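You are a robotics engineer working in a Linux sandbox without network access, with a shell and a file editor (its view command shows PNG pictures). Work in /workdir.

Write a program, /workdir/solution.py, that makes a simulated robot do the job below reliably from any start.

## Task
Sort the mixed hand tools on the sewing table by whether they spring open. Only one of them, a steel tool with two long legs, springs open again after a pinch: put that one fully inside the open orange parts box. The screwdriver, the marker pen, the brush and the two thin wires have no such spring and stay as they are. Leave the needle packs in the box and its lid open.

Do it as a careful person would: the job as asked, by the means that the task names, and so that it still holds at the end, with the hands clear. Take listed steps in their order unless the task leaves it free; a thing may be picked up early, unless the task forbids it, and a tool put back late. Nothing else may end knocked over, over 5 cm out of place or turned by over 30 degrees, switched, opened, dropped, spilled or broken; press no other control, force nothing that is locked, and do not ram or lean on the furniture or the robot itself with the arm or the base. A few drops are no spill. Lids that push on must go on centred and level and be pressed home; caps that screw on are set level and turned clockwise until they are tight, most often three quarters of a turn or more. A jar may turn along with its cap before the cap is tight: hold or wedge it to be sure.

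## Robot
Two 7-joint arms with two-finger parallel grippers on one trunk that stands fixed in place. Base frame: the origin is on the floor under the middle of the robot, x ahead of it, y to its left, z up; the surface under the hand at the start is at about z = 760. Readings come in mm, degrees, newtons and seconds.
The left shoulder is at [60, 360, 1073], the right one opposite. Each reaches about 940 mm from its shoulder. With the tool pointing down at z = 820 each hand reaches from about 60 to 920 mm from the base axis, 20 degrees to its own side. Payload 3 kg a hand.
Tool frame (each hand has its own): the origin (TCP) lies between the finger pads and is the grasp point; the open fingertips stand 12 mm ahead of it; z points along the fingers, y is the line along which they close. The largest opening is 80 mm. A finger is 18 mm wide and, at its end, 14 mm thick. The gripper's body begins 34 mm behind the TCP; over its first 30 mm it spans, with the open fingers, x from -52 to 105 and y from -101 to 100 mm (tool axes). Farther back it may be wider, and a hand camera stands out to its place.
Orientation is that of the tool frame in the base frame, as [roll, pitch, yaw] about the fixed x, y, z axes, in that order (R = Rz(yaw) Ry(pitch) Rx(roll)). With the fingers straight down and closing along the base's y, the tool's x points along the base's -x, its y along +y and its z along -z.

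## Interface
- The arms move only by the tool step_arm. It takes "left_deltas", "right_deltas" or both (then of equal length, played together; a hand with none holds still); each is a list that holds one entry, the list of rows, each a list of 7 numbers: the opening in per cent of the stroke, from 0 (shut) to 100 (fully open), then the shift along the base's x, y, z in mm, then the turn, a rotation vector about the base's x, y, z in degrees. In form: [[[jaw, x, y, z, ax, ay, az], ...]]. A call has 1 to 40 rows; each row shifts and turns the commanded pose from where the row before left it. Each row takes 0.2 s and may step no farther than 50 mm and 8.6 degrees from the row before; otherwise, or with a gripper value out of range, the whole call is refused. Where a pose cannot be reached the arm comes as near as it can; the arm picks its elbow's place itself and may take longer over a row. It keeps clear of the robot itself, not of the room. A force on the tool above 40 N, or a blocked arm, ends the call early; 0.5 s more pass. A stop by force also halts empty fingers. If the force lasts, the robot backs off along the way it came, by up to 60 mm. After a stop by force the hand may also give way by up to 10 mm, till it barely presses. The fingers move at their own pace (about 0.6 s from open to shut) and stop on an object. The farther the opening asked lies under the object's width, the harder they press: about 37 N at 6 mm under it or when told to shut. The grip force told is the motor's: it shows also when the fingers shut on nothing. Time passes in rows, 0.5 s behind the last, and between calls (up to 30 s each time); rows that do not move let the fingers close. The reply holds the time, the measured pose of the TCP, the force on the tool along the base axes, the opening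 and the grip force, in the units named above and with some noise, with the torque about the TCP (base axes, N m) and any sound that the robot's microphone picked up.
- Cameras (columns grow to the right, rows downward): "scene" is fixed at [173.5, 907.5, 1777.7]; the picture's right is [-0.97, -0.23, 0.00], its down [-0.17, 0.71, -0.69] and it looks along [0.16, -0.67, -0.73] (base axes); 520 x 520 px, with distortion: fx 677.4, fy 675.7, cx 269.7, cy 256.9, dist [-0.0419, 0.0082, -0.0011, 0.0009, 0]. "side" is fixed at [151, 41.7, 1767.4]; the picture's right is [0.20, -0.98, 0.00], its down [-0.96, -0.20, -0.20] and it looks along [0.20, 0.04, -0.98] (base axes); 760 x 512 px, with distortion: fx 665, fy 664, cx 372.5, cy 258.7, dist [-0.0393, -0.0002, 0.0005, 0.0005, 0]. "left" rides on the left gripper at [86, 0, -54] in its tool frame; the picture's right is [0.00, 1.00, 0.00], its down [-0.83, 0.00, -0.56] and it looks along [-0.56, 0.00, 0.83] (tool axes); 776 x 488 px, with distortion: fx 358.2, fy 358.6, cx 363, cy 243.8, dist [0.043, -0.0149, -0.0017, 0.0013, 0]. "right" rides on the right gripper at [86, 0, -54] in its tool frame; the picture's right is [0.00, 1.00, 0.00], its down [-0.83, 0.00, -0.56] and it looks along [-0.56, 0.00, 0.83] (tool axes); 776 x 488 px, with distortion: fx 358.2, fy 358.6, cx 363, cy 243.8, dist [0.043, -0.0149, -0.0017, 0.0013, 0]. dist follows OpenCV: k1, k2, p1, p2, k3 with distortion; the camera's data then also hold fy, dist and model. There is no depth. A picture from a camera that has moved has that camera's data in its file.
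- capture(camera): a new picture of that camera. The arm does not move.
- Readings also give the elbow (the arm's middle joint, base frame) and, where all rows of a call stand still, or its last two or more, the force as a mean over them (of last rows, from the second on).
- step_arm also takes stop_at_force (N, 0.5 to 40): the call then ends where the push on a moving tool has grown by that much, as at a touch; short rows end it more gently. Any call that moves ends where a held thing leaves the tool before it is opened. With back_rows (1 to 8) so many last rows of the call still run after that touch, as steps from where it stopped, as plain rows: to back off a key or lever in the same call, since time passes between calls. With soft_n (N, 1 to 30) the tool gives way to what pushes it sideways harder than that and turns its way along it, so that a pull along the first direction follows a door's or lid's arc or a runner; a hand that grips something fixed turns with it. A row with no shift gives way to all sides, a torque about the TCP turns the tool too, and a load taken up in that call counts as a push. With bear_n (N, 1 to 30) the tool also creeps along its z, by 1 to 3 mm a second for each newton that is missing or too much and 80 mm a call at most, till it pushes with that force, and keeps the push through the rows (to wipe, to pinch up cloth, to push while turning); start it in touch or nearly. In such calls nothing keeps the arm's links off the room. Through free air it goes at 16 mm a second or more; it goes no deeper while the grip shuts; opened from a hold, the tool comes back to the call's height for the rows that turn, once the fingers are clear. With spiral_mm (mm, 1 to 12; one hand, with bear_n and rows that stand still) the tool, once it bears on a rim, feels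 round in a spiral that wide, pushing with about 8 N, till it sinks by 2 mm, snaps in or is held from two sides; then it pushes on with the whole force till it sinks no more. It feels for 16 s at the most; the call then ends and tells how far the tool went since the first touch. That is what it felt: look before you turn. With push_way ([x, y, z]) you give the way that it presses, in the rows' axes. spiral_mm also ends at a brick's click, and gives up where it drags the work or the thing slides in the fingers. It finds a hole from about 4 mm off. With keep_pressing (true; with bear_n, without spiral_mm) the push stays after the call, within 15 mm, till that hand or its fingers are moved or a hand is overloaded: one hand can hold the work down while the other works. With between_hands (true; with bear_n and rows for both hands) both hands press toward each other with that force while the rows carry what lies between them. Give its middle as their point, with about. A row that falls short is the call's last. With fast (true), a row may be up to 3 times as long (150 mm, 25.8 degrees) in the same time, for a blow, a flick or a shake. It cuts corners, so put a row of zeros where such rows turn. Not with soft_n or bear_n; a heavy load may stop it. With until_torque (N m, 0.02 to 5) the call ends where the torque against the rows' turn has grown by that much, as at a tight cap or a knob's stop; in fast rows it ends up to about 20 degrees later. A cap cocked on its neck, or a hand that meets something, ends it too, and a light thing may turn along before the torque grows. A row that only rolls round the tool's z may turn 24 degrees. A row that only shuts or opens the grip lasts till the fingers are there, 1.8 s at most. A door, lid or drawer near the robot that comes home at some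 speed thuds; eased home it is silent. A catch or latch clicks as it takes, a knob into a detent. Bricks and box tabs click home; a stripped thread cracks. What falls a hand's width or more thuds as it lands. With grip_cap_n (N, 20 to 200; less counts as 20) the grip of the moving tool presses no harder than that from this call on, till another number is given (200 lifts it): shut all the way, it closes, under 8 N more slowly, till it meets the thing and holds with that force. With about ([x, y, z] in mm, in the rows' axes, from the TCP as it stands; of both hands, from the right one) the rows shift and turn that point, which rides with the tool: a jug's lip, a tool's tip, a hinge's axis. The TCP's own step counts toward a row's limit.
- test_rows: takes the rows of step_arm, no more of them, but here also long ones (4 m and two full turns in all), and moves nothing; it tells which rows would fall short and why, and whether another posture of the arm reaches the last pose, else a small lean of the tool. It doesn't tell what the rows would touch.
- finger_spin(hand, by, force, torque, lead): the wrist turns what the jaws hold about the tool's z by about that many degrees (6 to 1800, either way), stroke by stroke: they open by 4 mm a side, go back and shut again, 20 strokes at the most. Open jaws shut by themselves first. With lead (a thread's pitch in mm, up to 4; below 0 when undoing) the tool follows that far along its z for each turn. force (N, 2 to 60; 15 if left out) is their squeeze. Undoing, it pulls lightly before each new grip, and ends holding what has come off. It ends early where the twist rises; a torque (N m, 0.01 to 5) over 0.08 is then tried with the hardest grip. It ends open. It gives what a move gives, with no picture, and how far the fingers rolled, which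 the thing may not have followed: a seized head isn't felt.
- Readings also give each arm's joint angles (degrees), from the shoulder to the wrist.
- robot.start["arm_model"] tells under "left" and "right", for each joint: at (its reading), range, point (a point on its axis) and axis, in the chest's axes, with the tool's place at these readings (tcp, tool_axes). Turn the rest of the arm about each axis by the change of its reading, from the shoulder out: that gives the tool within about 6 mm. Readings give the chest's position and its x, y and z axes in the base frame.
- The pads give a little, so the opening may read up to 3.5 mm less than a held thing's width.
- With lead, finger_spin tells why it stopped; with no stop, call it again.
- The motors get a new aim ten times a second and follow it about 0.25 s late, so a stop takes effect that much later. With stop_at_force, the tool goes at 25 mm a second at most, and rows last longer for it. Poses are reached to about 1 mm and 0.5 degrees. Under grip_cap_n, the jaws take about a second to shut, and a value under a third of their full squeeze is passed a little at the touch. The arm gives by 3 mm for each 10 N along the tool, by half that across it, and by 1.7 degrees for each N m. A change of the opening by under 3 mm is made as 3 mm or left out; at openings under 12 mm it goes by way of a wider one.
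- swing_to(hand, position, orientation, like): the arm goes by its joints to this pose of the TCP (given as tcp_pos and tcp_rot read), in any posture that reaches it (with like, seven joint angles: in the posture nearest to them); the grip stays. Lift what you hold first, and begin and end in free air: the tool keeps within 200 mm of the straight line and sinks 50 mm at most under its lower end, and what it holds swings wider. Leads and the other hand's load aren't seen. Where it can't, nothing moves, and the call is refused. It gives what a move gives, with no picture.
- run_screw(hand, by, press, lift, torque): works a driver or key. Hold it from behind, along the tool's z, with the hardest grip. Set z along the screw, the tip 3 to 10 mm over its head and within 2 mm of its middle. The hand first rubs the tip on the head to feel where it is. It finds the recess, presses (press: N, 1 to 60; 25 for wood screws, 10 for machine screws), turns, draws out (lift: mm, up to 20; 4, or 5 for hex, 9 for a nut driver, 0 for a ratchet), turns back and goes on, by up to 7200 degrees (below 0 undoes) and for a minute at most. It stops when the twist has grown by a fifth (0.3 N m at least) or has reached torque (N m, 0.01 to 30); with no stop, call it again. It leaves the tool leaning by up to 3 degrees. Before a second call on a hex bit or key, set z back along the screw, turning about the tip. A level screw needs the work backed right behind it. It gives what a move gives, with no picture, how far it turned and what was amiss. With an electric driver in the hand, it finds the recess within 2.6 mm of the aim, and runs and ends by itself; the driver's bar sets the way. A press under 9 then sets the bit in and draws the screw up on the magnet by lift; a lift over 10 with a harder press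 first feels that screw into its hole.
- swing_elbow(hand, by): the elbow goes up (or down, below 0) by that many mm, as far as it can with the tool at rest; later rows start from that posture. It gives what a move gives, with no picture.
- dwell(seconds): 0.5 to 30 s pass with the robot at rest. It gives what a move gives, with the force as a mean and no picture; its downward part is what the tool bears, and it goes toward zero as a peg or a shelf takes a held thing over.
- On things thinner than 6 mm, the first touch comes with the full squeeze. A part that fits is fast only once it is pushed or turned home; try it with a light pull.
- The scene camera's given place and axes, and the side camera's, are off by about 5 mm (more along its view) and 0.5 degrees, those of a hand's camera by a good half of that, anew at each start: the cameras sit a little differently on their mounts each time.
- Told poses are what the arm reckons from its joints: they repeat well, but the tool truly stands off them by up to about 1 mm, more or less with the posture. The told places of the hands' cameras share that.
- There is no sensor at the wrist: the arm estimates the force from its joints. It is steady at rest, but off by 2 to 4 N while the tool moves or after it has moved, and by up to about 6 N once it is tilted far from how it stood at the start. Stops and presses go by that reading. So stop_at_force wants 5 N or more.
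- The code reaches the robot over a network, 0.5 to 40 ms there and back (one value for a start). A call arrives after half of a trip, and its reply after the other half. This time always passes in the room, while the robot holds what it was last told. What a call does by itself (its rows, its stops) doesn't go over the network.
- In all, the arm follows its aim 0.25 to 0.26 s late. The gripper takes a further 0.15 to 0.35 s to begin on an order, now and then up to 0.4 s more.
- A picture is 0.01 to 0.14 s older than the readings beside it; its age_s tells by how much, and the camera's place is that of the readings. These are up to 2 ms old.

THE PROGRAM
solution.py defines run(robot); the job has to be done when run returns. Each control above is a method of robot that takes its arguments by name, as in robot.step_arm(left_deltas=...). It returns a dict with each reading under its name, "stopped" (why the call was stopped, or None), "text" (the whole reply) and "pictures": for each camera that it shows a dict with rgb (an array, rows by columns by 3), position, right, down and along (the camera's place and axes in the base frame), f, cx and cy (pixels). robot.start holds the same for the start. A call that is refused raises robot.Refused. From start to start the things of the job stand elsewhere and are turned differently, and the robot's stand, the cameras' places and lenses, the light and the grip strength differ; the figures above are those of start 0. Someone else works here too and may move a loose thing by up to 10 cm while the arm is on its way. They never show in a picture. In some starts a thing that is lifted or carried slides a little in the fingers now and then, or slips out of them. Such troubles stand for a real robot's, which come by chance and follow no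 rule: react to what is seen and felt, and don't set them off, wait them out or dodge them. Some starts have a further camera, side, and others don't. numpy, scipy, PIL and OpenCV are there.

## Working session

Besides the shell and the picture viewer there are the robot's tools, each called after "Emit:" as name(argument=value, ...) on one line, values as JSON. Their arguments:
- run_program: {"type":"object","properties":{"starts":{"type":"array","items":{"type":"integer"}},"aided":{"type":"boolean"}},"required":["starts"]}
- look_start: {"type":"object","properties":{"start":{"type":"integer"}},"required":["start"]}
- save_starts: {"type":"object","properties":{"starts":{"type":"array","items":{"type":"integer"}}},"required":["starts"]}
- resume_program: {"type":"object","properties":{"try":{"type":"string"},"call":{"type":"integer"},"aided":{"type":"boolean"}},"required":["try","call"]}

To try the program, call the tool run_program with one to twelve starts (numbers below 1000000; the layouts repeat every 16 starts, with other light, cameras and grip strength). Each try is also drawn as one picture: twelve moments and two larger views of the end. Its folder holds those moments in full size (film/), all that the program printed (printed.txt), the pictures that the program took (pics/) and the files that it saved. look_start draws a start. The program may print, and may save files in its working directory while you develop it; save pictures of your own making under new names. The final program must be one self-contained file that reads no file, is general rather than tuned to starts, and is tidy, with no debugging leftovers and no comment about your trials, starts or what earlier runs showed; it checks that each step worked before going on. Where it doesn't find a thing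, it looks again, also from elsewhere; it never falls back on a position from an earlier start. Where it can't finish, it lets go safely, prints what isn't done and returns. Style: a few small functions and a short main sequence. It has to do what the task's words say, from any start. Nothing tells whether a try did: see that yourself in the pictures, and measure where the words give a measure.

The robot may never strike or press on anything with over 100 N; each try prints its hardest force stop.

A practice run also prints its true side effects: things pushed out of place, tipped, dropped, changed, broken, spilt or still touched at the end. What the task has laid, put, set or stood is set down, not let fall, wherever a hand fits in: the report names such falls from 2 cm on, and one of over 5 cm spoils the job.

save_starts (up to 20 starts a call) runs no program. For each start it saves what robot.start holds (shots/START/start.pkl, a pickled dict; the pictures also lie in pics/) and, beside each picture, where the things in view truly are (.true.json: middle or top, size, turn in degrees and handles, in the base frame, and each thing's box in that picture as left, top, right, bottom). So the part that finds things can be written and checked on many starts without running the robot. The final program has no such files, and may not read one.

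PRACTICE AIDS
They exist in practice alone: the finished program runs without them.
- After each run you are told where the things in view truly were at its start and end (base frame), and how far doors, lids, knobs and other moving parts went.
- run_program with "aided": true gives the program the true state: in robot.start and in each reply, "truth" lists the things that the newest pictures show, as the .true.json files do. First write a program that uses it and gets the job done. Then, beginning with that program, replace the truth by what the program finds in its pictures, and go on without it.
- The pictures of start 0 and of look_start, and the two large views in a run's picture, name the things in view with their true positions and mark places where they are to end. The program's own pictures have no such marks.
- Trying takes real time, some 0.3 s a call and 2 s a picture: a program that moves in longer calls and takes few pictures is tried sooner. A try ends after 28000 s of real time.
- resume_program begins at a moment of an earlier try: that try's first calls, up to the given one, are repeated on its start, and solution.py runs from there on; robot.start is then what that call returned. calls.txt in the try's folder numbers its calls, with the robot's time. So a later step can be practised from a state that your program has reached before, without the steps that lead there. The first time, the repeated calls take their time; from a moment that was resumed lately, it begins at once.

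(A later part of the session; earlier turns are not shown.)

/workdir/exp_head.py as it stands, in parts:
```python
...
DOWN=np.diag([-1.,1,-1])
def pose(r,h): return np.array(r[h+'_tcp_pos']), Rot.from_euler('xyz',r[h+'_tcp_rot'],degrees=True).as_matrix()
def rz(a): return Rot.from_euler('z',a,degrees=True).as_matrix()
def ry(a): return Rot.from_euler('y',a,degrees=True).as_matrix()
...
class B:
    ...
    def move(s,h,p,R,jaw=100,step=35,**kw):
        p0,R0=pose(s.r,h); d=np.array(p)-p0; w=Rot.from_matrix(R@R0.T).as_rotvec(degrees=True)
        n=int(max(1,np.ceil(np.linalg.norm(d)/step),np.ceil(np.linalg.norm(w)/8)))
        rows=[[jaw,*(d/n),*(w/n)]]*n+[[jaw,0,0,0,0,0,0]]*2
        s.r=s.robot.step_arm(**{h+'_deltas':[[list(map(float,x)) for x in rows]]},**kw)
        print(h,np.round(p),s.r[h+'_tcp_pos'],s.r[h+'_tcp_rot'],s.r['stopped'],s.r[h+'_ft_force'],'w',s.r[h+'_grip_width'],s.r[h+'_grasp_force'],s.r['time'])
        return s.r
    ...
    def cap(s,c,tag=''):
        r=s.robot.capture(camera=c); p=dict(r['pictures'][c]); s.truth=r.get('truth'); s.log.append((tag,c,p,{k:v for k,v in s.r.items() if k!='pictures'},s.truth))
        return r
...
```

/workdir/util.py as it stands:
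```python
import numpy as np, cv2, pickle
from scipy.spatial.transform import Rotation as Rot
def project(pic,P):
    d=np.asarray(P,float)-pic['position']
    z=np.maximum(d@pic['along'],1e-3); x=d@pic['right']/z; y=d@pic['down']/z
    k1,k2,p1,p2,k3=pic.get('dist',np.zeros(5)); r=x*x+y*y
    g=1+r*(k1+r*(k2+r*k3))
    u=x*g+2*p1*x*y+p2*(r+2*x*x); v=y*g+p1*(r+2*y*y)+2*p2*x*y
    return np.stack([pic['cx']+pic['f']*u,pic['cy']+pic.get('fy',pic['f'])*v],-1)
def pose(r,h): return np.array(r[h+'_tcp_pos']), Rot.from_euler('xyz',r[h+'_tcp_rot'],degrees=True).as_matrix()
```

View /workdir/v/a.jpg

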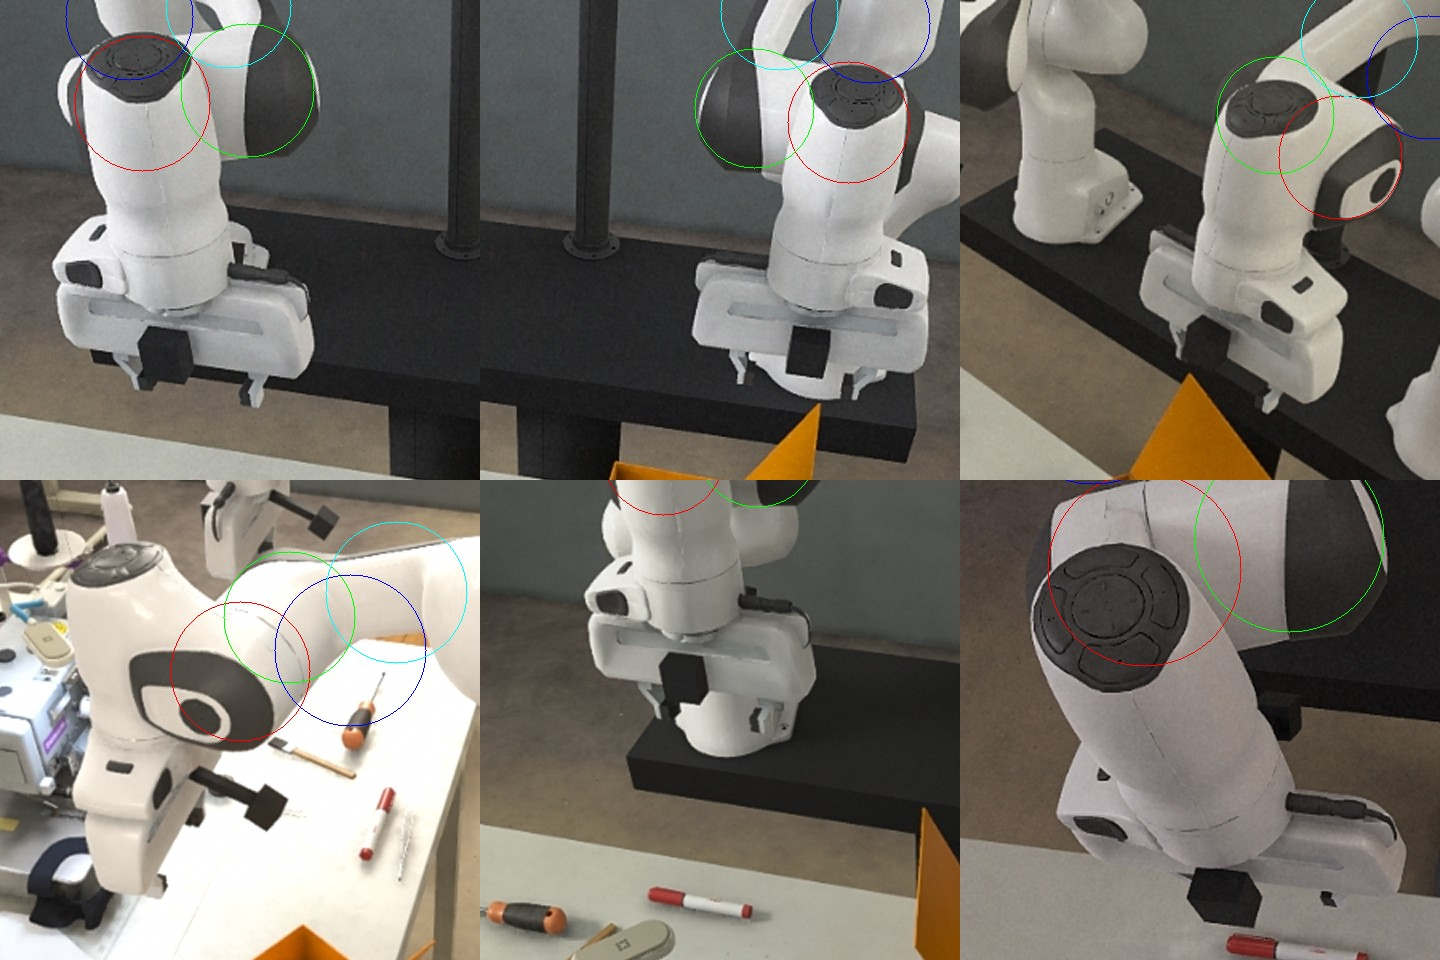

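```bash
cd /workdir; cat > layouts.py <<'E'
# (tweezers x,y,yaw), (box x,y,yaw), stand dx, dy
L=[((409,-123,-83),(468,230,59),0,0),((672,-110,-4),(523,73,-85),50,-100),((601,103,-169),(507,287,170),0,-50),((425,-23,-171),(483,203,-104),0,-50),
((535,-83,4),(561,78,-123),50,-50),((660,-88,170),(554,210,68),50,-50),((572,17,-28),(498,198,-2),0,0),((587,-101,175),(533,58,-114),50,-100),
((465,-199,-82),(548,50,-102),50,-100),((589,-157,176),(438,96,92),0,-50),((409,-80,-86),(446,153,-111),0,-50),((416,-7,139),(460,277,-159),0,0),
((628,-51,-93),(550,174,3),0,0),((574,-117,-176),(507,139,118),0,-100),((622,-101,-23),(507,191,-168),0,-100),((627,-137,-159),(543,116,80),50,-100)]
E
cat > geo0.py <<'E'
import numpy as np, itertools, time
from scipy.spatial.transform import Rotation as Rot
from layouts import L
TABLE=760.
SH={"left":np.array([60,360,1073.]),"right":np.array([60,-360,1073.])}
TURN={"left":(-190,100),"right":(-100,190)}
def unit(a): return np.array([np.cos(np.radians(a)),np.sin(np.radians(a)),0])
def axes(yaw,pitch):
    c,s=np.cos(np.radians(pitch)),np.sin(np.radians(pitch)); u=-unit(yaw); up=np.array([0,0,1.])
    return np.stack([c*u+s*up,unit(yaw+90),s*u-c*up],1)
def box_points(b):
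    P=[]
    for z in (24,48,72):
        for x in np.linspace(-102.5,102.5,31): P+=[(x,-72.5,z),(x,72.5,z)]
        for y in np.linspace(-72.5,72.5,21): P+=[(-102.5,y,z),(102.5,y,z)]
    for x in np.linspace(-102.5,102.5,15):
        for t in np.linspace(0,148,20): P.append((x,72.5+t*.4226,73+t*.9063))
    P=np.array(P); return P@np.stack([unit(b[2]),unit(b[2]+90),[0,0,1]])+[b[0],b[1],TABLE]
def dist(P,B):
    g=np.maximum(B[:,None,0::2]-P,P-B[:,None,1::2])
    return (np.linalg.norm(np.maximum(g,0),axis=2)+np.minimum(g.max(2),0)).min()
def hand_boxes(w):
    f=w/2+27
    return np.array([(-11,11,-f,f,-400,12),(-22,22,-102,102,-400,-34),(-32,32,-104,104,-400,-62),(-53,0,-17,17,-400,-40),(0,110,-15,15,-400,-46),(-48,48,-48,48,-400,-100)],float)
def clearance(h,p,yaw,pitch,w,P):
    R=axes(yaw,pitch); top=p-207*R[:,2]
    back=SH[h]-top; back=back-(back@R[:,2])*R[:,2]; back/=np.linalg.norm(back)
    W=top+88*back; d=SH[h]-W; reach=np.linalg.norm(d)
    az=np.degrees(np.arctan2(-d[1],-d[0]))
    el=np.arcsin(d[2]/reach)+np.arccos(min(1,(393**2+reach**2-327**2)/(2*393*reach)))+.2
    a=-unit(az)*np.cos(el)+[0,0,np.sin(el)]; l=unit(az+90)*(1 if h=='right' else -1)
    F=np.stack([a,l,np.cross(a,l)],1)
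    return dist((P-p)@R,hand_boxes(w)),dist((P-W)@F,np.array([(0,300,0,80,0,0.)]))-57,reach,az
def fits(h,yaw,az):
    lo,hi=TURN[h]; return (yaw-az-lo)%360<=hi-lo
def grasps(tw,box,wall,offs,alphas,pitches):
    P=box_points(box)
    M=np.array([(wall,y,z) for y in range(-480,120,20) for z in (800,830,860,890,940,1080)],float)
    P=np.vstack([P,M]); out=[]
    for h,e,off,al,pi in itertools.product(SH,(0,180),offs,alphas,pitches):
        p=np.array([tw[0],tw[1],TABLE+13])-off*unit(tw[2]+e); yaw=tw[2]+e+al+180
        c,c2,reach,az=clearance(h,p,yaw,pi,24+abs(al)*.5,P)
        if reach<705 and fits(h,yaw,az): out.append((round(min(c,c2),1),h,e,off,al,pi,round(reach)))
    return sorted(out,reverse=True)
if __name__=='__main__':
    for i,(tw,box,dx,dy) in enumerate(L):
        g=grasps(tw,box,770+dx,(38,),(0,),(14,))
        g2=grasps(tw,box,770+dx,(48,38,20,0),(0,-15,15,-30,30),(0,14,25))
        print(i,[x[:3] for x in g],'|',g2[0])
        P=box_points(box); res=[]
        for h in SH:
            best=(-99,)
            for e,psi,x,y in itertools.product((1,-1),(0,15,30,40,45,50),(10,20,30,40),(-22,-26,-30,-34)):
                hd=box[2]+(psi if e>0 else 180-psi); p=np.array([box[0],box[1],TABLE+42])-e*x*unit(box[2])+y*unit(box[2]+90)
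                # hand bottom level with the rim is allowed: test with the body raised
                c,c2,reach,az=clearance(h,p+[0,0,12],hd+180,0,14,P)
                if reach<705 and fits(h,hd+180,az): best=max(best,(round(min(c,c2),1),round(c2),h,e,psi,x,y,round(reach)))
            res.append(best)
        print('     ',res)
E
python3 geo0.py | sed 's/np.float64//g'
```

```text
0 [((179.7), 'left', 180), ((121.8), 'right', 0)] | ((204.4), 'left', 180, 48, 0, 25, 641)
      [((16.0), 37, 'left', -1, 50, 40, -26, 379), ((16.0), 34, 'right', -1, 50, 40, -26, 673)]
1 [((-16.7), 'right', 180), ((-20.2), 'right', 0), ((-20.2), 'left', 0)] | ((26.9), 'right', 180, 38, -15, 0, 614)
      [((16.0), 134, 'left', 1, 50, 40, -26, 415), ((16.0), 134, 'right', -1, 50, 40, -26, 504)]
2 [((-26.7), 'right', 180), ((-27.5), 'left', 0), ((-32.7), 'left', 180)] | ((12.8), 'right', 180, 48, 30, 25, 525)
      [((16.0), 36, 'left', 1, 50, 40, -26, 409), ((14.2), 26, 'right', -1, 45, 40, -22, 705)]
3 [((44.6), 'right', 180), ((44.6), 'left', 180), ((1.6), 'right', 0), ((1.6), 'left', 0)] | ((81.9), 'right', 180, 48, 30, 25, 327)
      [((16.0), 136, 'left', -1, 50, 40, -26, 348), ((16.0), 132, 'right', 1, 50, 40, -26, 646)]
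4 [((-11.5), 'right', 0), ((-11.5), 'left', 0), ((-44.2), 'right', 180), ((-44.2), 'left', 180)] | ((14.1), 'right', 0, 48, 30, 25, 371)
      [((16.0), 137, 'left', -1, 50, 40, -26, 463), ((16.0), 133, 'right', -1, 50, 40, -26, 535)]
5 [((59.3), 'right', 180), ((59.3), 'left', 180), ((-7.6), 'right', 0)] | ((103.5), 'right', 180, 38, -30, 0, 548)
      [((16.0), 35, 'left', -1, 50, 40, -26, 462), ((16.0), 21, 'right', -1, 50, 20, -26, 696)]
6 [((18.5), 'right', 180), ((18.5), 'left', 180), ((-12.1), 'right', 0), ((-12.1), 'left', 0)] | ((43.4), 'right', 180, 48, -15, 0, 578)
      [((16.0), 85, 'left', -1, 50, 40, -26, 428), ((16.0), 133, 'right', 1, 50, 40, -26, 579)]
7 [((-11.8), 'right', 0), ((-21.7), 'right', 180), ((-21.7), 'left', 180), ((-24.3), 'left', 0)] | ((-1.3), 'right', 0, 0, -30, 25, 556)
      [((16.0), 136, 'left', -1, 50, 40, -26, 458), ((16.0), 132, 'right', 1, 50, 40, -26, 572)]
8 [((99.8), 'right', 180), ((99.8), 'left', 180), ((41.2), 'right', 0)] | ((132.4), 'right', 180, 48, 15, 25, 373)
      [((16.0), 135, 'left', -1, 50, 40, -26, 484), ((16.0), 132, 'right', 1, 50, 40, -26, 569)]
9 [((43.3), 'right', 180), ((43.3), 'left', 180), ((11.3), 'right', 0)] | ((98.5), 'right', 180, 20, -30, 0, 470)
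      [((12.8), 13, 'left', -1, 50, 40, -26, 376), ((12.5), 14, 'right', 1, 50, 30, -30, 506)]
10 [((70.8), 'left', 180), ((-4.6), 'right', 0)] | ((104.8), 'right', 180, 48, 15, 25, 340)
      [((16.0), 136, 'left', -1, 50, 40, -26, 335), ((16.0), 133, 'right', -1, 50, 40, -26, 511)]
11 [((91.5), 'right', 0), ((62.9), 'left', 0), ((-14.7), 'right', 180), ((-14.7), 'left', 180)] | ((113.2), 'right', 0, 48, -15, 25, 432)
      [((16.0), 87, 'left', 1, 50, 10, -26, 320), ((16.0), 59, 'right', -1, 50, 40, -26, 651)]
12 [((39.6), 'left', 180), ((30.9), 'right', 0)] | ((57.6), 'left', 180, 48, -30, 25, 663)
      [((16.0), 79, 'left', -1, 50, 40, -26, 486), ((16.0), 126, 'right', 1, 50, 40, -26, 592)]
13 [((25.4), 'right', 0), ((25.4), 'left', 0), ((13.1), 'right', 180), ((-21.9), 'left', 180)] | ((51.7), 'right', 180, 0, 30, 25, 429)
      [((13.2), 13, 'left', 1, 50, 30, -26, 453), ((16.0), 19, 'right', 1, 50, 40, -26, 596)]
14 [((20.7), 'right', 0), ((-15.1), 'left', 0), ((-18.9), 'right', 180)] | ((68.7), 'right', 180, 20, 30, 0, 552)
      [((16.0), 88, 'left', 1, 50, 10, -26, 389), ((16.0), 59, 'right', 1, 50, 20, -26, 656)]
15 [((55.1), 'right', 180), ((55.1), 'left', 180), ((17.6), 'right', 0)] | ((86.7), 'left', 180, 48, 30, 25, 667)
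      [((16.0), 23, 'left', -1, 50, 40, -26, 471), ((13.2), 13, 'right', -1, 50, 30, -26, 632)]
```

```bash
cd /workdir; cat > mc0.py <<'E'
from geo0 import *
rng=np.random.default_rng(0)
def segd(tw,pts):
    q=pts[:,:2]-tw[:2]; a=q@unit(tw[2])[:2]; b=q@unit(tw[2]+90)[:2]
    return np.hypot(np.maximum(abs(a)-68,0),b).min()
def rakes(tw,box,wall):
    P=box_points(box); M=np.array([(wall,y,z) for y in range(-480,120,20) for z in (800,830,860,890,940,1080)],float)
    P=np.vstack([P,M]); out=[]
    for h,side,cam,off,sk,lean,w in itertools.product(SH,(90,-90),(1,-1),(0,-25,25),(0,-20,20),(0,12,22,35),(0,40)):
        if cam<0 and lean>22: continue
        push=tw[2]+side+sk   # direction of the push
        gap=18+(w/2+14)*abs(np.sin(np.radians(sk)))
        p=np.array([tw[0],tw[1],TABLE+14])+off*unit(tw[2])-gap*unit(tw[2]+side)
        yaw=push if cam>0 else push+180; pi=lean*cam
        c,c2,reach,az=clearance(h,p,yaw,pi,w,P)
        c3,c4,_,_=clearance(h,p+60*unit(push),yaw,pi,w,P)
        if reach<705 and fits(h,yaw,az): out.append((round(min(c,c2,c3,c4),1),h,side,cam,off,sk,lean,w))
    return sorted(out,reverse=True)
for i in (2,4,7): print(i,rakes(np.array(L[i][0],float),L[i][1],770+L[i][2])[:3])
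n=0;need=0;bad=0
for k in range(160):
    tw,box,dx,dy=L[k%16]
    t=np.array(tw,float); t[:2]+=unit(rng.uniform(0,360))[:2]*rng.uniform(40,100); t[2]+=rng.uniform(-15,15)
    P=box_points(box); D=segd(t,P[P[:,2]<790])
    q=t[:2]-box[:2]
    if D<12 or (abs(q@unit(box[2])[:2])<102 and abs(q@unit(box[2]+90)[:2])<72) or t[0]<390+dx or t[0]+68*abs(unit(t[2])[0])>760+dx: continue
    n+=1
    g=grasps(t,box,770+dx,(42,20),(0,-15,15,-30,30),(0,14,25))
    if not g or g[0][0]<8:
        need+=1; r=rakes(t,box,770+dx)
        if r[0][0]<5: bad+=1
        print(k%16,t.round(),'D',round(D),g[0][0] if g else None,r[0])
print(n,need,bad)
E
time python3 mc0.py | sed 's/np.float64//g'
```

```text
2 [((35.8), 'right', 90, -1, 25, 0, 22, 40), ((35.8), 'right', 90, -1, 25, 0, 22, 0), ((35.4), 'right', 90, -1, 25, -20, 22, 0)]
4 [((21.7), 'left', -90, 1, -25, -20, 35, 0), ((18.0), 'left', -90, 1, -25, 0, 35, 0), ((15.4), 'left', -90, 1, -25, -20, 35, 40)]
7 [((5.8), 'right', 90, -1, -25, 20, 22, 0), ((1.4), 'right', 90, -1, -25, 0, 22, 40), ((1.4), 'right', 90, -1, -25, 0, 22, 0)]
2 [ 576.  145. -170.] D 49 -14.9 ((0.4), 'right', 90, -1, 25, -20, 22, 0)
7 [648. -53. 188.] D 20 -16.5 ((-14.3), 'left', 90, 1, 25, 0, 35, 40)
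4 [616. -62.   7.] D 21 -13.6 ((-12.6), 'right', -90, -1, 0, 20, 22, 0)
7 [670. -65. 162.] D 35 -26.0 ((-17.1), 'left', 90, 1, 0, 0, 35, 40)
2 [ 663.  107. -182.] D 89 -16.6 ((28.4), 'left', 90, 1, 25, 0, 35, 40)
4 [580. -99.  15.] D 54 2.6 ((15.1), 'right', -90, 1, -25, 0, 35, 40)
2 [ 676.   93. -174.] D 112 5.5 ((26.4), 'left', 90, 1, 25, -20, 35, 40)
4 [622. -86.   4.] D 42 -14.9 ((5.8), 'right', -90, -1, 25, 0, 22, 40)
2 [ 534.  138. -180.] D 60 -13.8 ((10.7), 'right', 90, -1, 25, 0, 22, 40)
7 [ 636. -136.  167.] D 57 6.9 ((27.7), 'right', 90, -1, 25, 20, 22, 0)
7 [ 643. -104.  185.] D 48 -10.8 ((12.9), 'right', 90, -1, 0, 0, 22, 40)
2 [ 612.  184. -163.] D 18 -5.6 ((-20.5), 'left', 90, 1, 25, 0, 35, 40)
127 12 5
real	0m16.983s
user	0m17.025s
sys	0m0.063s
```

```bash
cd /workdir; cat exp_head.py | sed 's/^        print(h,np.round(p).*/        pass/' > solution.py; cat >> solution.py <<'E'
def run(robot):
    b=B(robot); h='right'
    tw=b.tw()
    out=[]
    #  s, hand yaw rel. to tweezers, lean, drag dir rel. to tweezers
    for s,rel,pitch,dr,bear in [(68,0,0,90,5),(68,0,0,-90,5),(68,90,20,90,5),(68,90,20,-90,5),(20,0,30,180,5),(115,0,25,0,5),(25,45,20,90,5),(25,45,20,-90,3),(110,60,20,90,5),(110,60,20,-90,8)]:
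        for k in range(2):
            c=np.array(tw['centre']); yaw=tw['yaw']; u=rz(yaw)@[1,0,0]; v=rz(yaw)@[0,1,0]
            R=rz(yaw+180+rel)@DOWN@ry(pitch)
            g=c+(s-68.5)*u-2*v; g[2]=768
            g=g-R@[-7 if pitch else 0,0,12]
            b.move(h,g+[0,0,40],R,jaw=0); b.cap(h,'hover')
            t2=b.tw() or tw
            moved=np.linalg.norm(np.array(t2['centre'])-c)>5; tw=t2
            if not moved: break
        b.move(h,g+[0,0,6],R,jaw=0)
        b.move(h,g+[0,0,-10],R,jaw=0,step=2,stop_at_force=5)
        p,_=pose(b.r,h)
        d=rz(yaw+dr)@[50,0,0]
        b.move(h,p+d,R,jaw=0,step=5,bear_n=bear)
        q,_=pose(b.r,h); f=b.r[h+'_ft_force']; st=b.r['stopped']
        b.move(h,q+[0,0,60],R,jaw=0); b.cap(h,'after'); t2=b.tw() or tw
        print((s,rel,pitch,dr,bear),'touch',round(p[2]-g[2],1),'hand',(q-p).round(),f,st,'tw',(np.array(t2['centre'])-c),t2['yaw']-yaw,t2['tilt'],t2['foot_top_z'])
        tw=t2
E
```

```text
(no output)
```

Emit:
run_program(starts=[5], aided=true)

```text
start 5: the program ran to its end; ended at 91 s after 70 calls; force stops 0; side effects: lamp head was changed; picture: runs/004_start5/film.png
truly, at the start (base frame, mm): tweezers middle [660.0, -88.0, 764.0], turned 170.0 degrees; parts box middle [554.0, 210.0, 796.0], turned 68.0 degrees; parts box lid middle [457.0, 248.0, 901.0], turned to 115.0 degrees (shut 0.0, open 115.0); marker pen middle [500.0, -200.0, 769.0], turned -90.0 degrees; threading wire middle [631.0, -202.0, 762.0], turned -90.0 degrees; lamp head middle [852.0, -72.0, 1086.0], turned to 0.0 degrees (shut -50.0, open 50.0); tweezers arm middle [663.0, -82.0, 764.0], turned to -0.0 degrees (shut 0.0, open 4.0); left needle tension knob middle [858.0, -149.0, 937.0],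 turned to 0.0 degrees (shut -120.0, open 120.0); needle pack middle [554.0, 210.0, 767.0], turned 80.0 degrees; right needle tension knob middle [858.0, -181.0, 937.0], turned to 0.0 degrees (shut -120.0, open 120.0); needle pack middle [569.0, 258.0, 767.0], turned 88.0 degrees; upper looper tension knob middle [858.0, -213.0, 937.0], turned to 0.0 degrees (shut -120.0, open 120.0); needle pack middle [539.0, 162.0, 767.0], turned 72.0 degrees; lower looper tension knob middle [858.0, -245.0, 937.0], turned to 0.0 degrees (shut -120.0, open 120.0); lint brush middle [630.0, -317.0, 763.0], turned -20.0 degrees; elastic roll middle [738.0, -226.0, 766.0], turned -90.0 degrees
truly, at the end (base frame, mm): tweezers middle [676.0, -61.0, 762.0], turned 168.0 degrees; parts box middle [554.0, 210.0, 796.0], turned 68.0 degrees; tweezers arm middle [678.0, -62.0, 768.0], turned to -0.0 degrees (shut 0.0, open 4.0); threading wire middle [631.0, -202.0, 762.0], turned -90.0 degrees; parts box lid middle [457.0, 248.0, 901.0], turned to 115.0 degrees (shut 0.0, open 115.0); marker pen middle [500.0, -200.0, 769.0], turned -90.0 degrees; cloth trimming middle [822.0, -118.0, 766.0]; elastic roll middle [738.0, -226.0, 766.0], turned -90.0 degrees; cloth trimming middle [830.0, -118.0, 766.0]; collar middle [833.0, 31.0, 802.0], its own corners [[818.0, 57.0, 761.0], [801.0, -14.0, 771.0], [868.0, -16.0, 826.0], [888.0, 74.0, 763.0]], 67% lying open; trimmings tray middle [834.0, -118.0, 766.0], turned -90.0 degrees; cloth trimming middle [838.0, -118.0, 766.0]; cloth trimming middle [846.0, -118.0, 766.0]; needle pack middle [539.0, 162.0, 767.0], turned 72.0 degrees; taped pin magnet middle [808.0, -205.0, 768.0], turned -96.0 degrees; left needle tension knob middle [858.0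, -149.0, 937.0], turned to 0.0 degrees (shut -120.0, open 120.0)
truly, parts that move: parts box lid turns from 0 (shut) to 115 (open) degrees: 115 at the start, 115 to 115 on the way, 115 at the end; lamp head turns from -50 (shut) to 50 (open) degrees: 0 at the start, 0 to 0 on the way, 0 at the end; tweezers arm turns from 0 (shut) to 4 (open) degrees: -0 at the start, -0 to 4.3 on the way, -0 at the end; left needle tension knob turns from -120 (shut) to 120 (open) degrees: 0 at the start, 0 to 0 on the way, 0 at the end; right needle tension knob turns from -120 (shut) to 120 (open) degrees: 0 at the start, 0 to 0 on the way, 0 at the end; upper looper tension knob turns from -120 (shut) to 120 (open) degrees: 0 at the start, 0 to 0 on the way, 0 at the end; lower looper tension knob turns from -120 (shut) to 120 (open) degrees: 0 at the start, 0 to 0 on the way, 0 at the end; looper cover turns from 0 (shut) to 80 (open) degrees: -0 at the start, -0 to -0 on the way, -0 at the end
(68, 0, 0, 90, 5) touch 0.2 hand [ -9. -50.   0.] [0.4, 0.7, 5.4] None tw [ -6. -43.   0.] -2.0 0 [760.0, 768.0]
(68, 0, 0, -90, 5) touch 0.3 hand [10. 48. -0.] [-0.4, -3.6, 5.8] None tw [ 8. 39.  0.] 1.0 0 [760.0, 768.0]
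(68, 90, 20, 90, 5) touch -0.6 hand [-11. -51.  -6.] [0.2, 1.7, 1.4] None tw [-1. -5. -2.] 2.0 90 [755.0, 769.0]
(68, 90, 20, -90, 5) touch -2.3 hand [ 9. 47. -1.] [-0.8, -0.7, 7.7] None tw [ 8. 45.  0.] -1.0 90 [755.0, 769.0]
(20, 0, 30, 180, 5) touch 40.3 hand [ 0. -1. -1.] [-0.3, -0.3, 0.0] None tw [0. 0. 0.] 0.0 90 [755.0, 769.0]
(115, 0, 25, 0, 5) touch -2.9 hand [-51.   9.  -4.] [2.8, -1.7, 1.8] None tw [ 7. -1.  0.] -1.0 90 [755.0, 769.0]
(25, 45, 20, 90, 5) touch -3.0 hand [-11. -50.  -1.] [-0.4, 1.6, 4.7] None tw [-10. -49.   0.] -1.0 90 [755.0, 769.0]
(25, 45, 20, -90, 3) touch -2.9 hand [10. 48. -1.] [0.7, -1.7, 5.6] None tw [ 8. 44.  0.] 0.0 90 [755.0, 769.0]
(110, 60, 20, 90, 5) touch -2.7 hand [-10. -50.   0.] [1.2, 1.7, 3.1] None tw [ -9. -50.   0.] 0.0 90 [755.0, 769.0]
(110, 60, 20, -90, 8) touch -2.0 hand [10. 46. -1.] [-1.3, -2.5, 9.5] None tw [11. 47.  0.] 0.0 90 [755.0, 769.0]
```

```bash
cd /workdir; cat exp_head.py | sed 's/^        print(h,np.round(p).*/        pass/' > solution.py; cat >> solution.py <<'E'
def run(robot):
    b=B(robot); h='right'; out=[]
    b.move('left',[380,600,1150],DOWN)
    for x,y in [(410,-120),(500,-100),(580,-80)]:
        for yaw in (0,-60,60,120,180,200,120,60):
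            for pitch in (0,14,30,-15):
                if x>550 and pitch==30 and abs(yaw)<61: continue
                R=rz(yaw)@DOWN@ry(pitch)
                b.move(h,[x,y,840],R,step=45)
                out.append((x,y,yaw,pitch,{k:v for k,v in b.r.items() if k not in('pictures','truth')}))
    pickle.dump((out,robot.start['arm_model']),open('log.pkl','wb'))
E
```

```text
(no output)
```

Emit:
run_program(starts=[21])

```text
start 21: the program ran to its end; ended at 179 s after 93 calls; force stops 0; side effects: none; picture: runs/005_start21/film.png
truly, at the start (base frame, mm): tweezers middle [660.0, -88.0, 764.0], turned 170.0 degrees; parts box middle [554.0, 210.0, 796.0], turned 69.0 degrees; parts box lid middle [457.0, 248.0, 901.0], turned to 115.0 degrees (shut 0.0, open 115.0); lamp head middle [852.0, -72.0, 1086.0], turned to 0.0 degrees (shut -50.0, open 50.0); needle pack middle [569.0, 258.0, 767.0], turned 89.0 degrees; needle pack middle [554.0, 210.0, 767.0], turned 81.0 degrees; needle pack middle [539.0, 162.0, 767.0], turned 73.0 degrees; left needle tension knob middle [858.0, -149.0, 937.0], turned to 0.0 degrees (shut -120.0, open 120.0); right needle tension knob middle [858.0, -181.0, 937.0], turned to 0.0 degrees (shut -120.0, open 120.0); upper looper tension knob middle [858.0, -213.0, 937.0], turned to 0.0 degrees (shut -120.0, open 120.0); marker pen middle [500.0, -200.0, 769.0], turned -90.0 degrees; lower looper tension knob middle [858.0, -245.0, 937.0], turned to 0.0 degrees (shut -120.0, open 120.0); threading wire middle [631.0, -202.0, 762.0], turned -90.0 degrees; machine thread middle [908.0, -335.0, 1065.0]; tweezers arm middle [663.0, -82.0, 764.0], turned to -0.0 degrees (shut 0.0, open 4.0); lamp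 neck middle [947.0, -182.0, 1052.0], turned to 0.0 degrees (shut -25.0, open 70.0)
truly, at the end (base frame, mm): tweezers middle [660.0, -88.0, 764.0], turned 170.0 degrees; parts box middle [554.0, 210.0, 796.0], turned 69.0 degrees; tweezers arm middle [663.0, -82.0, 764.0], turned to -0.0 degrees (shut 0.0, open 4.0); threading wire middle [631.0, -202.0, 762.0], turned -90.0 degrees; marker pen middle [500.0, -200.0, 769.0], turned -90.0 degrees; elastic roll middle [738.0, -226.0, 766.0], turned -90.0 degrees; cloth trimming middle [822.0, -118.0, 766.0]; needle pack middle [539.0, 162.0, 767.0], turned 73.0 degrees; lint brush middle [630.0, -317.0, 763.0], turned -20.0 degrees; cloth trimming middle [830.0, -118.0, 766.0]; trimmings tray middle [834.0, -118.0, 766.0], turned -90.0 degrees; taped pin magnet middle [808.0, -205.0, 768.0], turned -96.0 degrees; cloth trimming middle [838.0, -118.0, 766.0]; cloth trimming middle [846.0, -118.0, 766.0]; collar middle [833.0, 31.0, 802.0], its own corners [[818.0, 57.0, 761.0], [801.0, -14.0, 771.0], [868.0, -16.0, 826.0], [888.0, 75.0, 763.0]], 67% lying open; needle pack middle [554.0, 210.0, 767.0], turned 81.0 degrees
truly, parts that move: parts box lid turns from 0 (shut) to 115 (open) degrees: 115 at the start, 115 to 115 on the way, 115 at the end; lamp head turns from -50 (shut) to 50 (open) degrees: 0 at the start, 0 to 0 on the way, 0 at the end; left needle tension knob turns from -120 (shut) to 120 (open) degrees: 0 at the start, 0 to 0 on the way, 0 at the end; right needle tension knob turns from -120 (shut) to 120 (open) degrees: 0 at the start, 0 to 0 on the way, 0 at the end; upper looper tension knob turns from -120 (shut) to 120 (open) degrees: 0 at the start, 0 to 0 on the way, 0 at the end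; lower looper tension knob turns from -120 (shut) to 120 (open) degrees: 0 at the start, 0 to 0 on the way, 0 at the end; tweezers arm turns from 0 (shut) to 4 (open) degrees: -0 at the start, -0 to -0 on the way, -0 at the end; lamp neck turns from -25 (shut) to 70 (open) degrees: 0 at the start, 0 to 0 on the way, 0 at the end
```

```bash
cd /workdir; cat > ik0.py <<'E'
from util import *
from geo0 import unit,axes,SH
out,model=pickle.load(open('runs/005_start21/log.pkl','rb'))
m=model['right']
def fk(q):
    pts=np.array(m['point']+[m['tcp']],float); ax=np.array(m['axis'],float)
    for i in range(7):
        R=Rot.from_rotvec(ax[i]*(q[i]-m['at'][i]),degrees=True)
        pts[i+1:]=R.apply(pts[i+1:]-pts[i])+pts[i]; 
        if i<6: ax[i+1:]=R.apply(ax[i+1:])
    return pts+[0,0,1073],ax
def wrist(h,p,R):
    z=R[:,2]; top=p-207*z; W=top.copy()
    for _ in range(4):
        d=SH[h]-W; reach=np.linalg.norm(d); az=np.degrees(np.arctan2(-d[1],-d[0]))
        el=np.arcsin(d[2]/reach)+np.arccos(min(1,(393**2+reach**2-327**2)/(2*393*reach)))+.21
        a=-unit(az)*np.cos(el)+[0,0,np.sin(el)]
        back=a-(a@z)*z; back/=np.linalg.norm(back); W=top+88*back
    return W,a,back
for x,y,yaw,pi,r in out:
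    if yaw in (200,) or (x==500): continue
    q=np.array(r['right_joint angles']); pts,ax=fk(q); p=np.array([x,y,840.]); R=axes(yaw,pi)
    W,a,back=wrist('right',p,R)
    q6=np.degrees(np.arccos(-a@R[:,2])); q7=np.degrees(np.arctan2(back@R[:,1],back@R[:,0]))
    pm,Rm=pose(r,'right')
    print(x,yaw,pi,q.round().astype(int),'W',(pts[4]-p).round().astype(int),'pred',(W-p).round().astype(int),round(q6),round(q7),'err',round(np.linalg.norm(pm-p)),round(np.degrees(Rot.from_matrix(Rm@R.T).magnitude())))
E
python3 ik0.py
```

```text
410 0 0 [ 21   8  12 152  -4  21  38] W [-70 -54 206] pred [-73 -50 207] 21 -34 err 1 0
410 0 14 [ 17  11  15 144   7  38  26] W [-27 -39 220] pred [-29 -34 221] 39 -22 err 1 0
410 0 30 [ 14  18  15 133  12  57  21] W [ 33 -32 220] pred [ 31 -26 221] 58 -17 err 0 0
410 0 -15 [ 34   8  -6 154 -51   8  79] W [-69 -87 195] pred [-59 -88 198] 9 -86 err 1 0
410 -60 0 [ 31   7   4 152  -2  21  96] W [-70 -51 207] pred [-73 -50 207] 21 -94 err 1 0
410 -60 14 [ 26   8   8 150  32  24  64] W [-63 -50 210] pred [-62 -48 211] 25 -62 err 0 0
410 -60 30 [ 18  10  10 146  52  37  42] W [-27 -70 212] pred [-27 -68 213] 38 -41 err 0 0
410 -60 -15 [ 72  10 -34 150 -22  26 118] W [-74 -27 210] pred [-64 -32 213] 29 -125 err 0 0
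410 60 0 [ 41   8  -6 152   2  21 -26] W [-73 -47 207] pred [-73 -50 207] 21 26 err 1 0
410 60 14 [ 44  11  -8 143  -7  39 -18] W [-40 -14 220] pred [-38 -15 221] 40 17 err 0 0
410 60 30 [ 48  18 -10 131  -9  59 -15] W [ -5  37 221] pred [ -2  35 222] 60 13 err 1 0
410 60 -15 [ 28   8  13 155  50   4 -69] W [-113  -33  192] pred [-97   6 203] 6 97 err 1 0
410 120 0 [ 31   7   3 152  -1  21 -85] W [-73 -51 206] pred [-73 -50 207] 21 86 err 1 0
410 120 14 [ 40   8  -4 149 -30  28 -56] W [-65 -33 212] pred [-65 -34 213] 28 56 err 1 0
410 120 30 [ 47  11  -5 144 -46  42 -38] W [-70  12 214] pred [-69  11 214] 42 38 err 1 0
410 120 -15 [  20    8   13  150   33   25 -118] W [-61 -51 210] pred [-60 -48 211] 26 120 err 0 0
410 180 0 [  23    8   11  152   -4   21 -142] W [-70 -53 207] pred [-73 -50 207] 21 146 err 1 0
410 180 14 [  35    8   -6  155  -46    8 -106] W [-72 -85 195] pred [-63 -87 198] 9 99 err 1 0
410 180 30 [  55    9  -24  149 -106   12  -44] W [-49 -61 211] pred [-55 -67 208] 15 50 err 1 0
410 180 -15 [  22   11   10  143   10   39 -156] W [-24 -36 221] pred [-25 -33 221] 40 158 err 1 0
410 120 0 [-27  15  56 150 -30  25 -64] W [-48 -72 207] pred [-73 -50 207] 21 86 err 1 0
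410 120 14 [-13  13  47 147 -46  34 -46] W [-49 -39 216] pred [-65 -34 213] 28 56 err 1 0
410 120 30 [ -2  16  44 143 -58  50 -31] W [-59  10 217] pred [-69  11 214] 42 38 err 0 0
410 120 -15 [-43  23  66 152 -17  21 -82] W [ -44 -102  196] pred [-60 -48 211] 26 120 err 0 1
410 60 0 [-10  10  41 151 -17  22 -13] W [-59 -64 207] pred [-73 -50 207] 21 26 err 0 0
410 60 14 [ -4  14  38 142 -23  42  -7] W [-28 -25 222] pred [-38 -15 221] 40 17 err 1 0
410 60 30 [  2  22  36 130 -26  64  -3] W [ 11  25 223] pred [ -2  35 222] 60 13 err 1 0
410 60 -15 [-18  12  46 159 -11   0 -22] W [-95 -97 179] pred [-97   6 203] 6 97 err 1 0
580 0 0 [ 26  27   2 118  -1  35  29] W [-76 -43 208] pred [-77 -42 207] 35 -28 err 0 0
580 0 14 [ 22  32   5 108   5  53  23] W [-29 -36 219] pred [-29 -32 221] 54 -21 err 1 0
580 0 -15 [ 36  25  -8 127 -15  15  43] W [-115  -60  184] pred [-108  -68  185] 16 -51 err 0 0
580 -60 0 [ 39  27 -10 119   8  34  82] W [-83 -34 207] pred [-77 -42 207] 35 -88 err 1 0
580 -60 14 [ 28  28  -2 117  24  39  67] W [-62 -55 209] pred [-62 -56 209] 39 -68 err 0 0
580 -60 -15 [ 51  29 -21 118  -8  35 100] W [-94 -10 203] pred [-83 -21 208] 38 -111 err 1 0
580 60 0 [ 15  28  14 118 -11  35 -24] W [-72 -51 207] pred [-77 -42 207] 35 32 err 1 0
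580 60 14 [ 20  32  11 107 -16  54 -20] W [-40 -12 221] pred [-45  -6 220] 53 24 err 0 0
580 60 -15 [  5  27  22 128  -3  15 -34] W [-106  -84  181] pred [-114  -52  187] 17 55 err 1 0
580 120 0 [  2  30  27 117 -22  37 -77] W [-63 -59 207] pred [-77 -42 207] 35 92 err 0 0
580 120 14 [ 13  29  18 116 -36  42 -62] W [-73 -29 210] pred [-83 -23 208] 38 71 err 0 0
580 120 30 [ 23  30  12 113 -49  51 -50] W [-85  13 208] pred [-90  15 206] 47 53 err 0 0
580 120 -15 [-10  34  36 117  -8  37 -92] W [-50 -87 201] pred [-60 -57 209] 39 113 err 1 0
580 180 0 [  -9   34   38  117  -32   39 -130] W [-58 -68 206] pred [-77 -42 207] 35 152 err 1 0
580 180 14 [  -2   29   28  123  -48   25 -115] W [-84 -80 193] pred [-107  -65  187] 17 132 err 1 0
580 180 30 [ 16  26   9 124 -85  15 -76] W [-86 -87 190] pred [-85 -85 190] 12 76 err 1 0
580 180 -15 [  -8   40   38  106  -20   57 -141] W [-13 -54 216] pred [-26 -32 221] 55 159 err 1 1
580 120 0 [  7  29  21 118 -18  36 -80] W [-68 -57 207] pred [-77 -42 207] 35 92 err 1 0
580 120 14 [ 18  28  13 117 -32  40 -65] W [-76 -28 209] pred [-83 -23 208] 38 71 err 0 0
580 120 30 [ 29  30   6 114 -46  50 -51] W [-87  15 207] pred [-90  15 206] 47 53 err 0 0
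580 120 -15 [ -6  32  32 118  -2  36 -96] W [-55 -83 201] pred [-60 -57 209] 39 113 err 1 0
580 60 0 [ 19  27   9 119  -7  34 -27] W [-75 -48 208] pred [-77 -42 207] 35 32 err 1 0
580 60 14 [ 24  32   6 108 -13  54 -22] W [-42  -9 221] pred [-45  -6 220] 53 24 err 1 0
580 60 -15 [  9  26  18 127   3  16 -38] W [-107  -77  182] pred [-114  -52  187] 17 55 err 0 0
```

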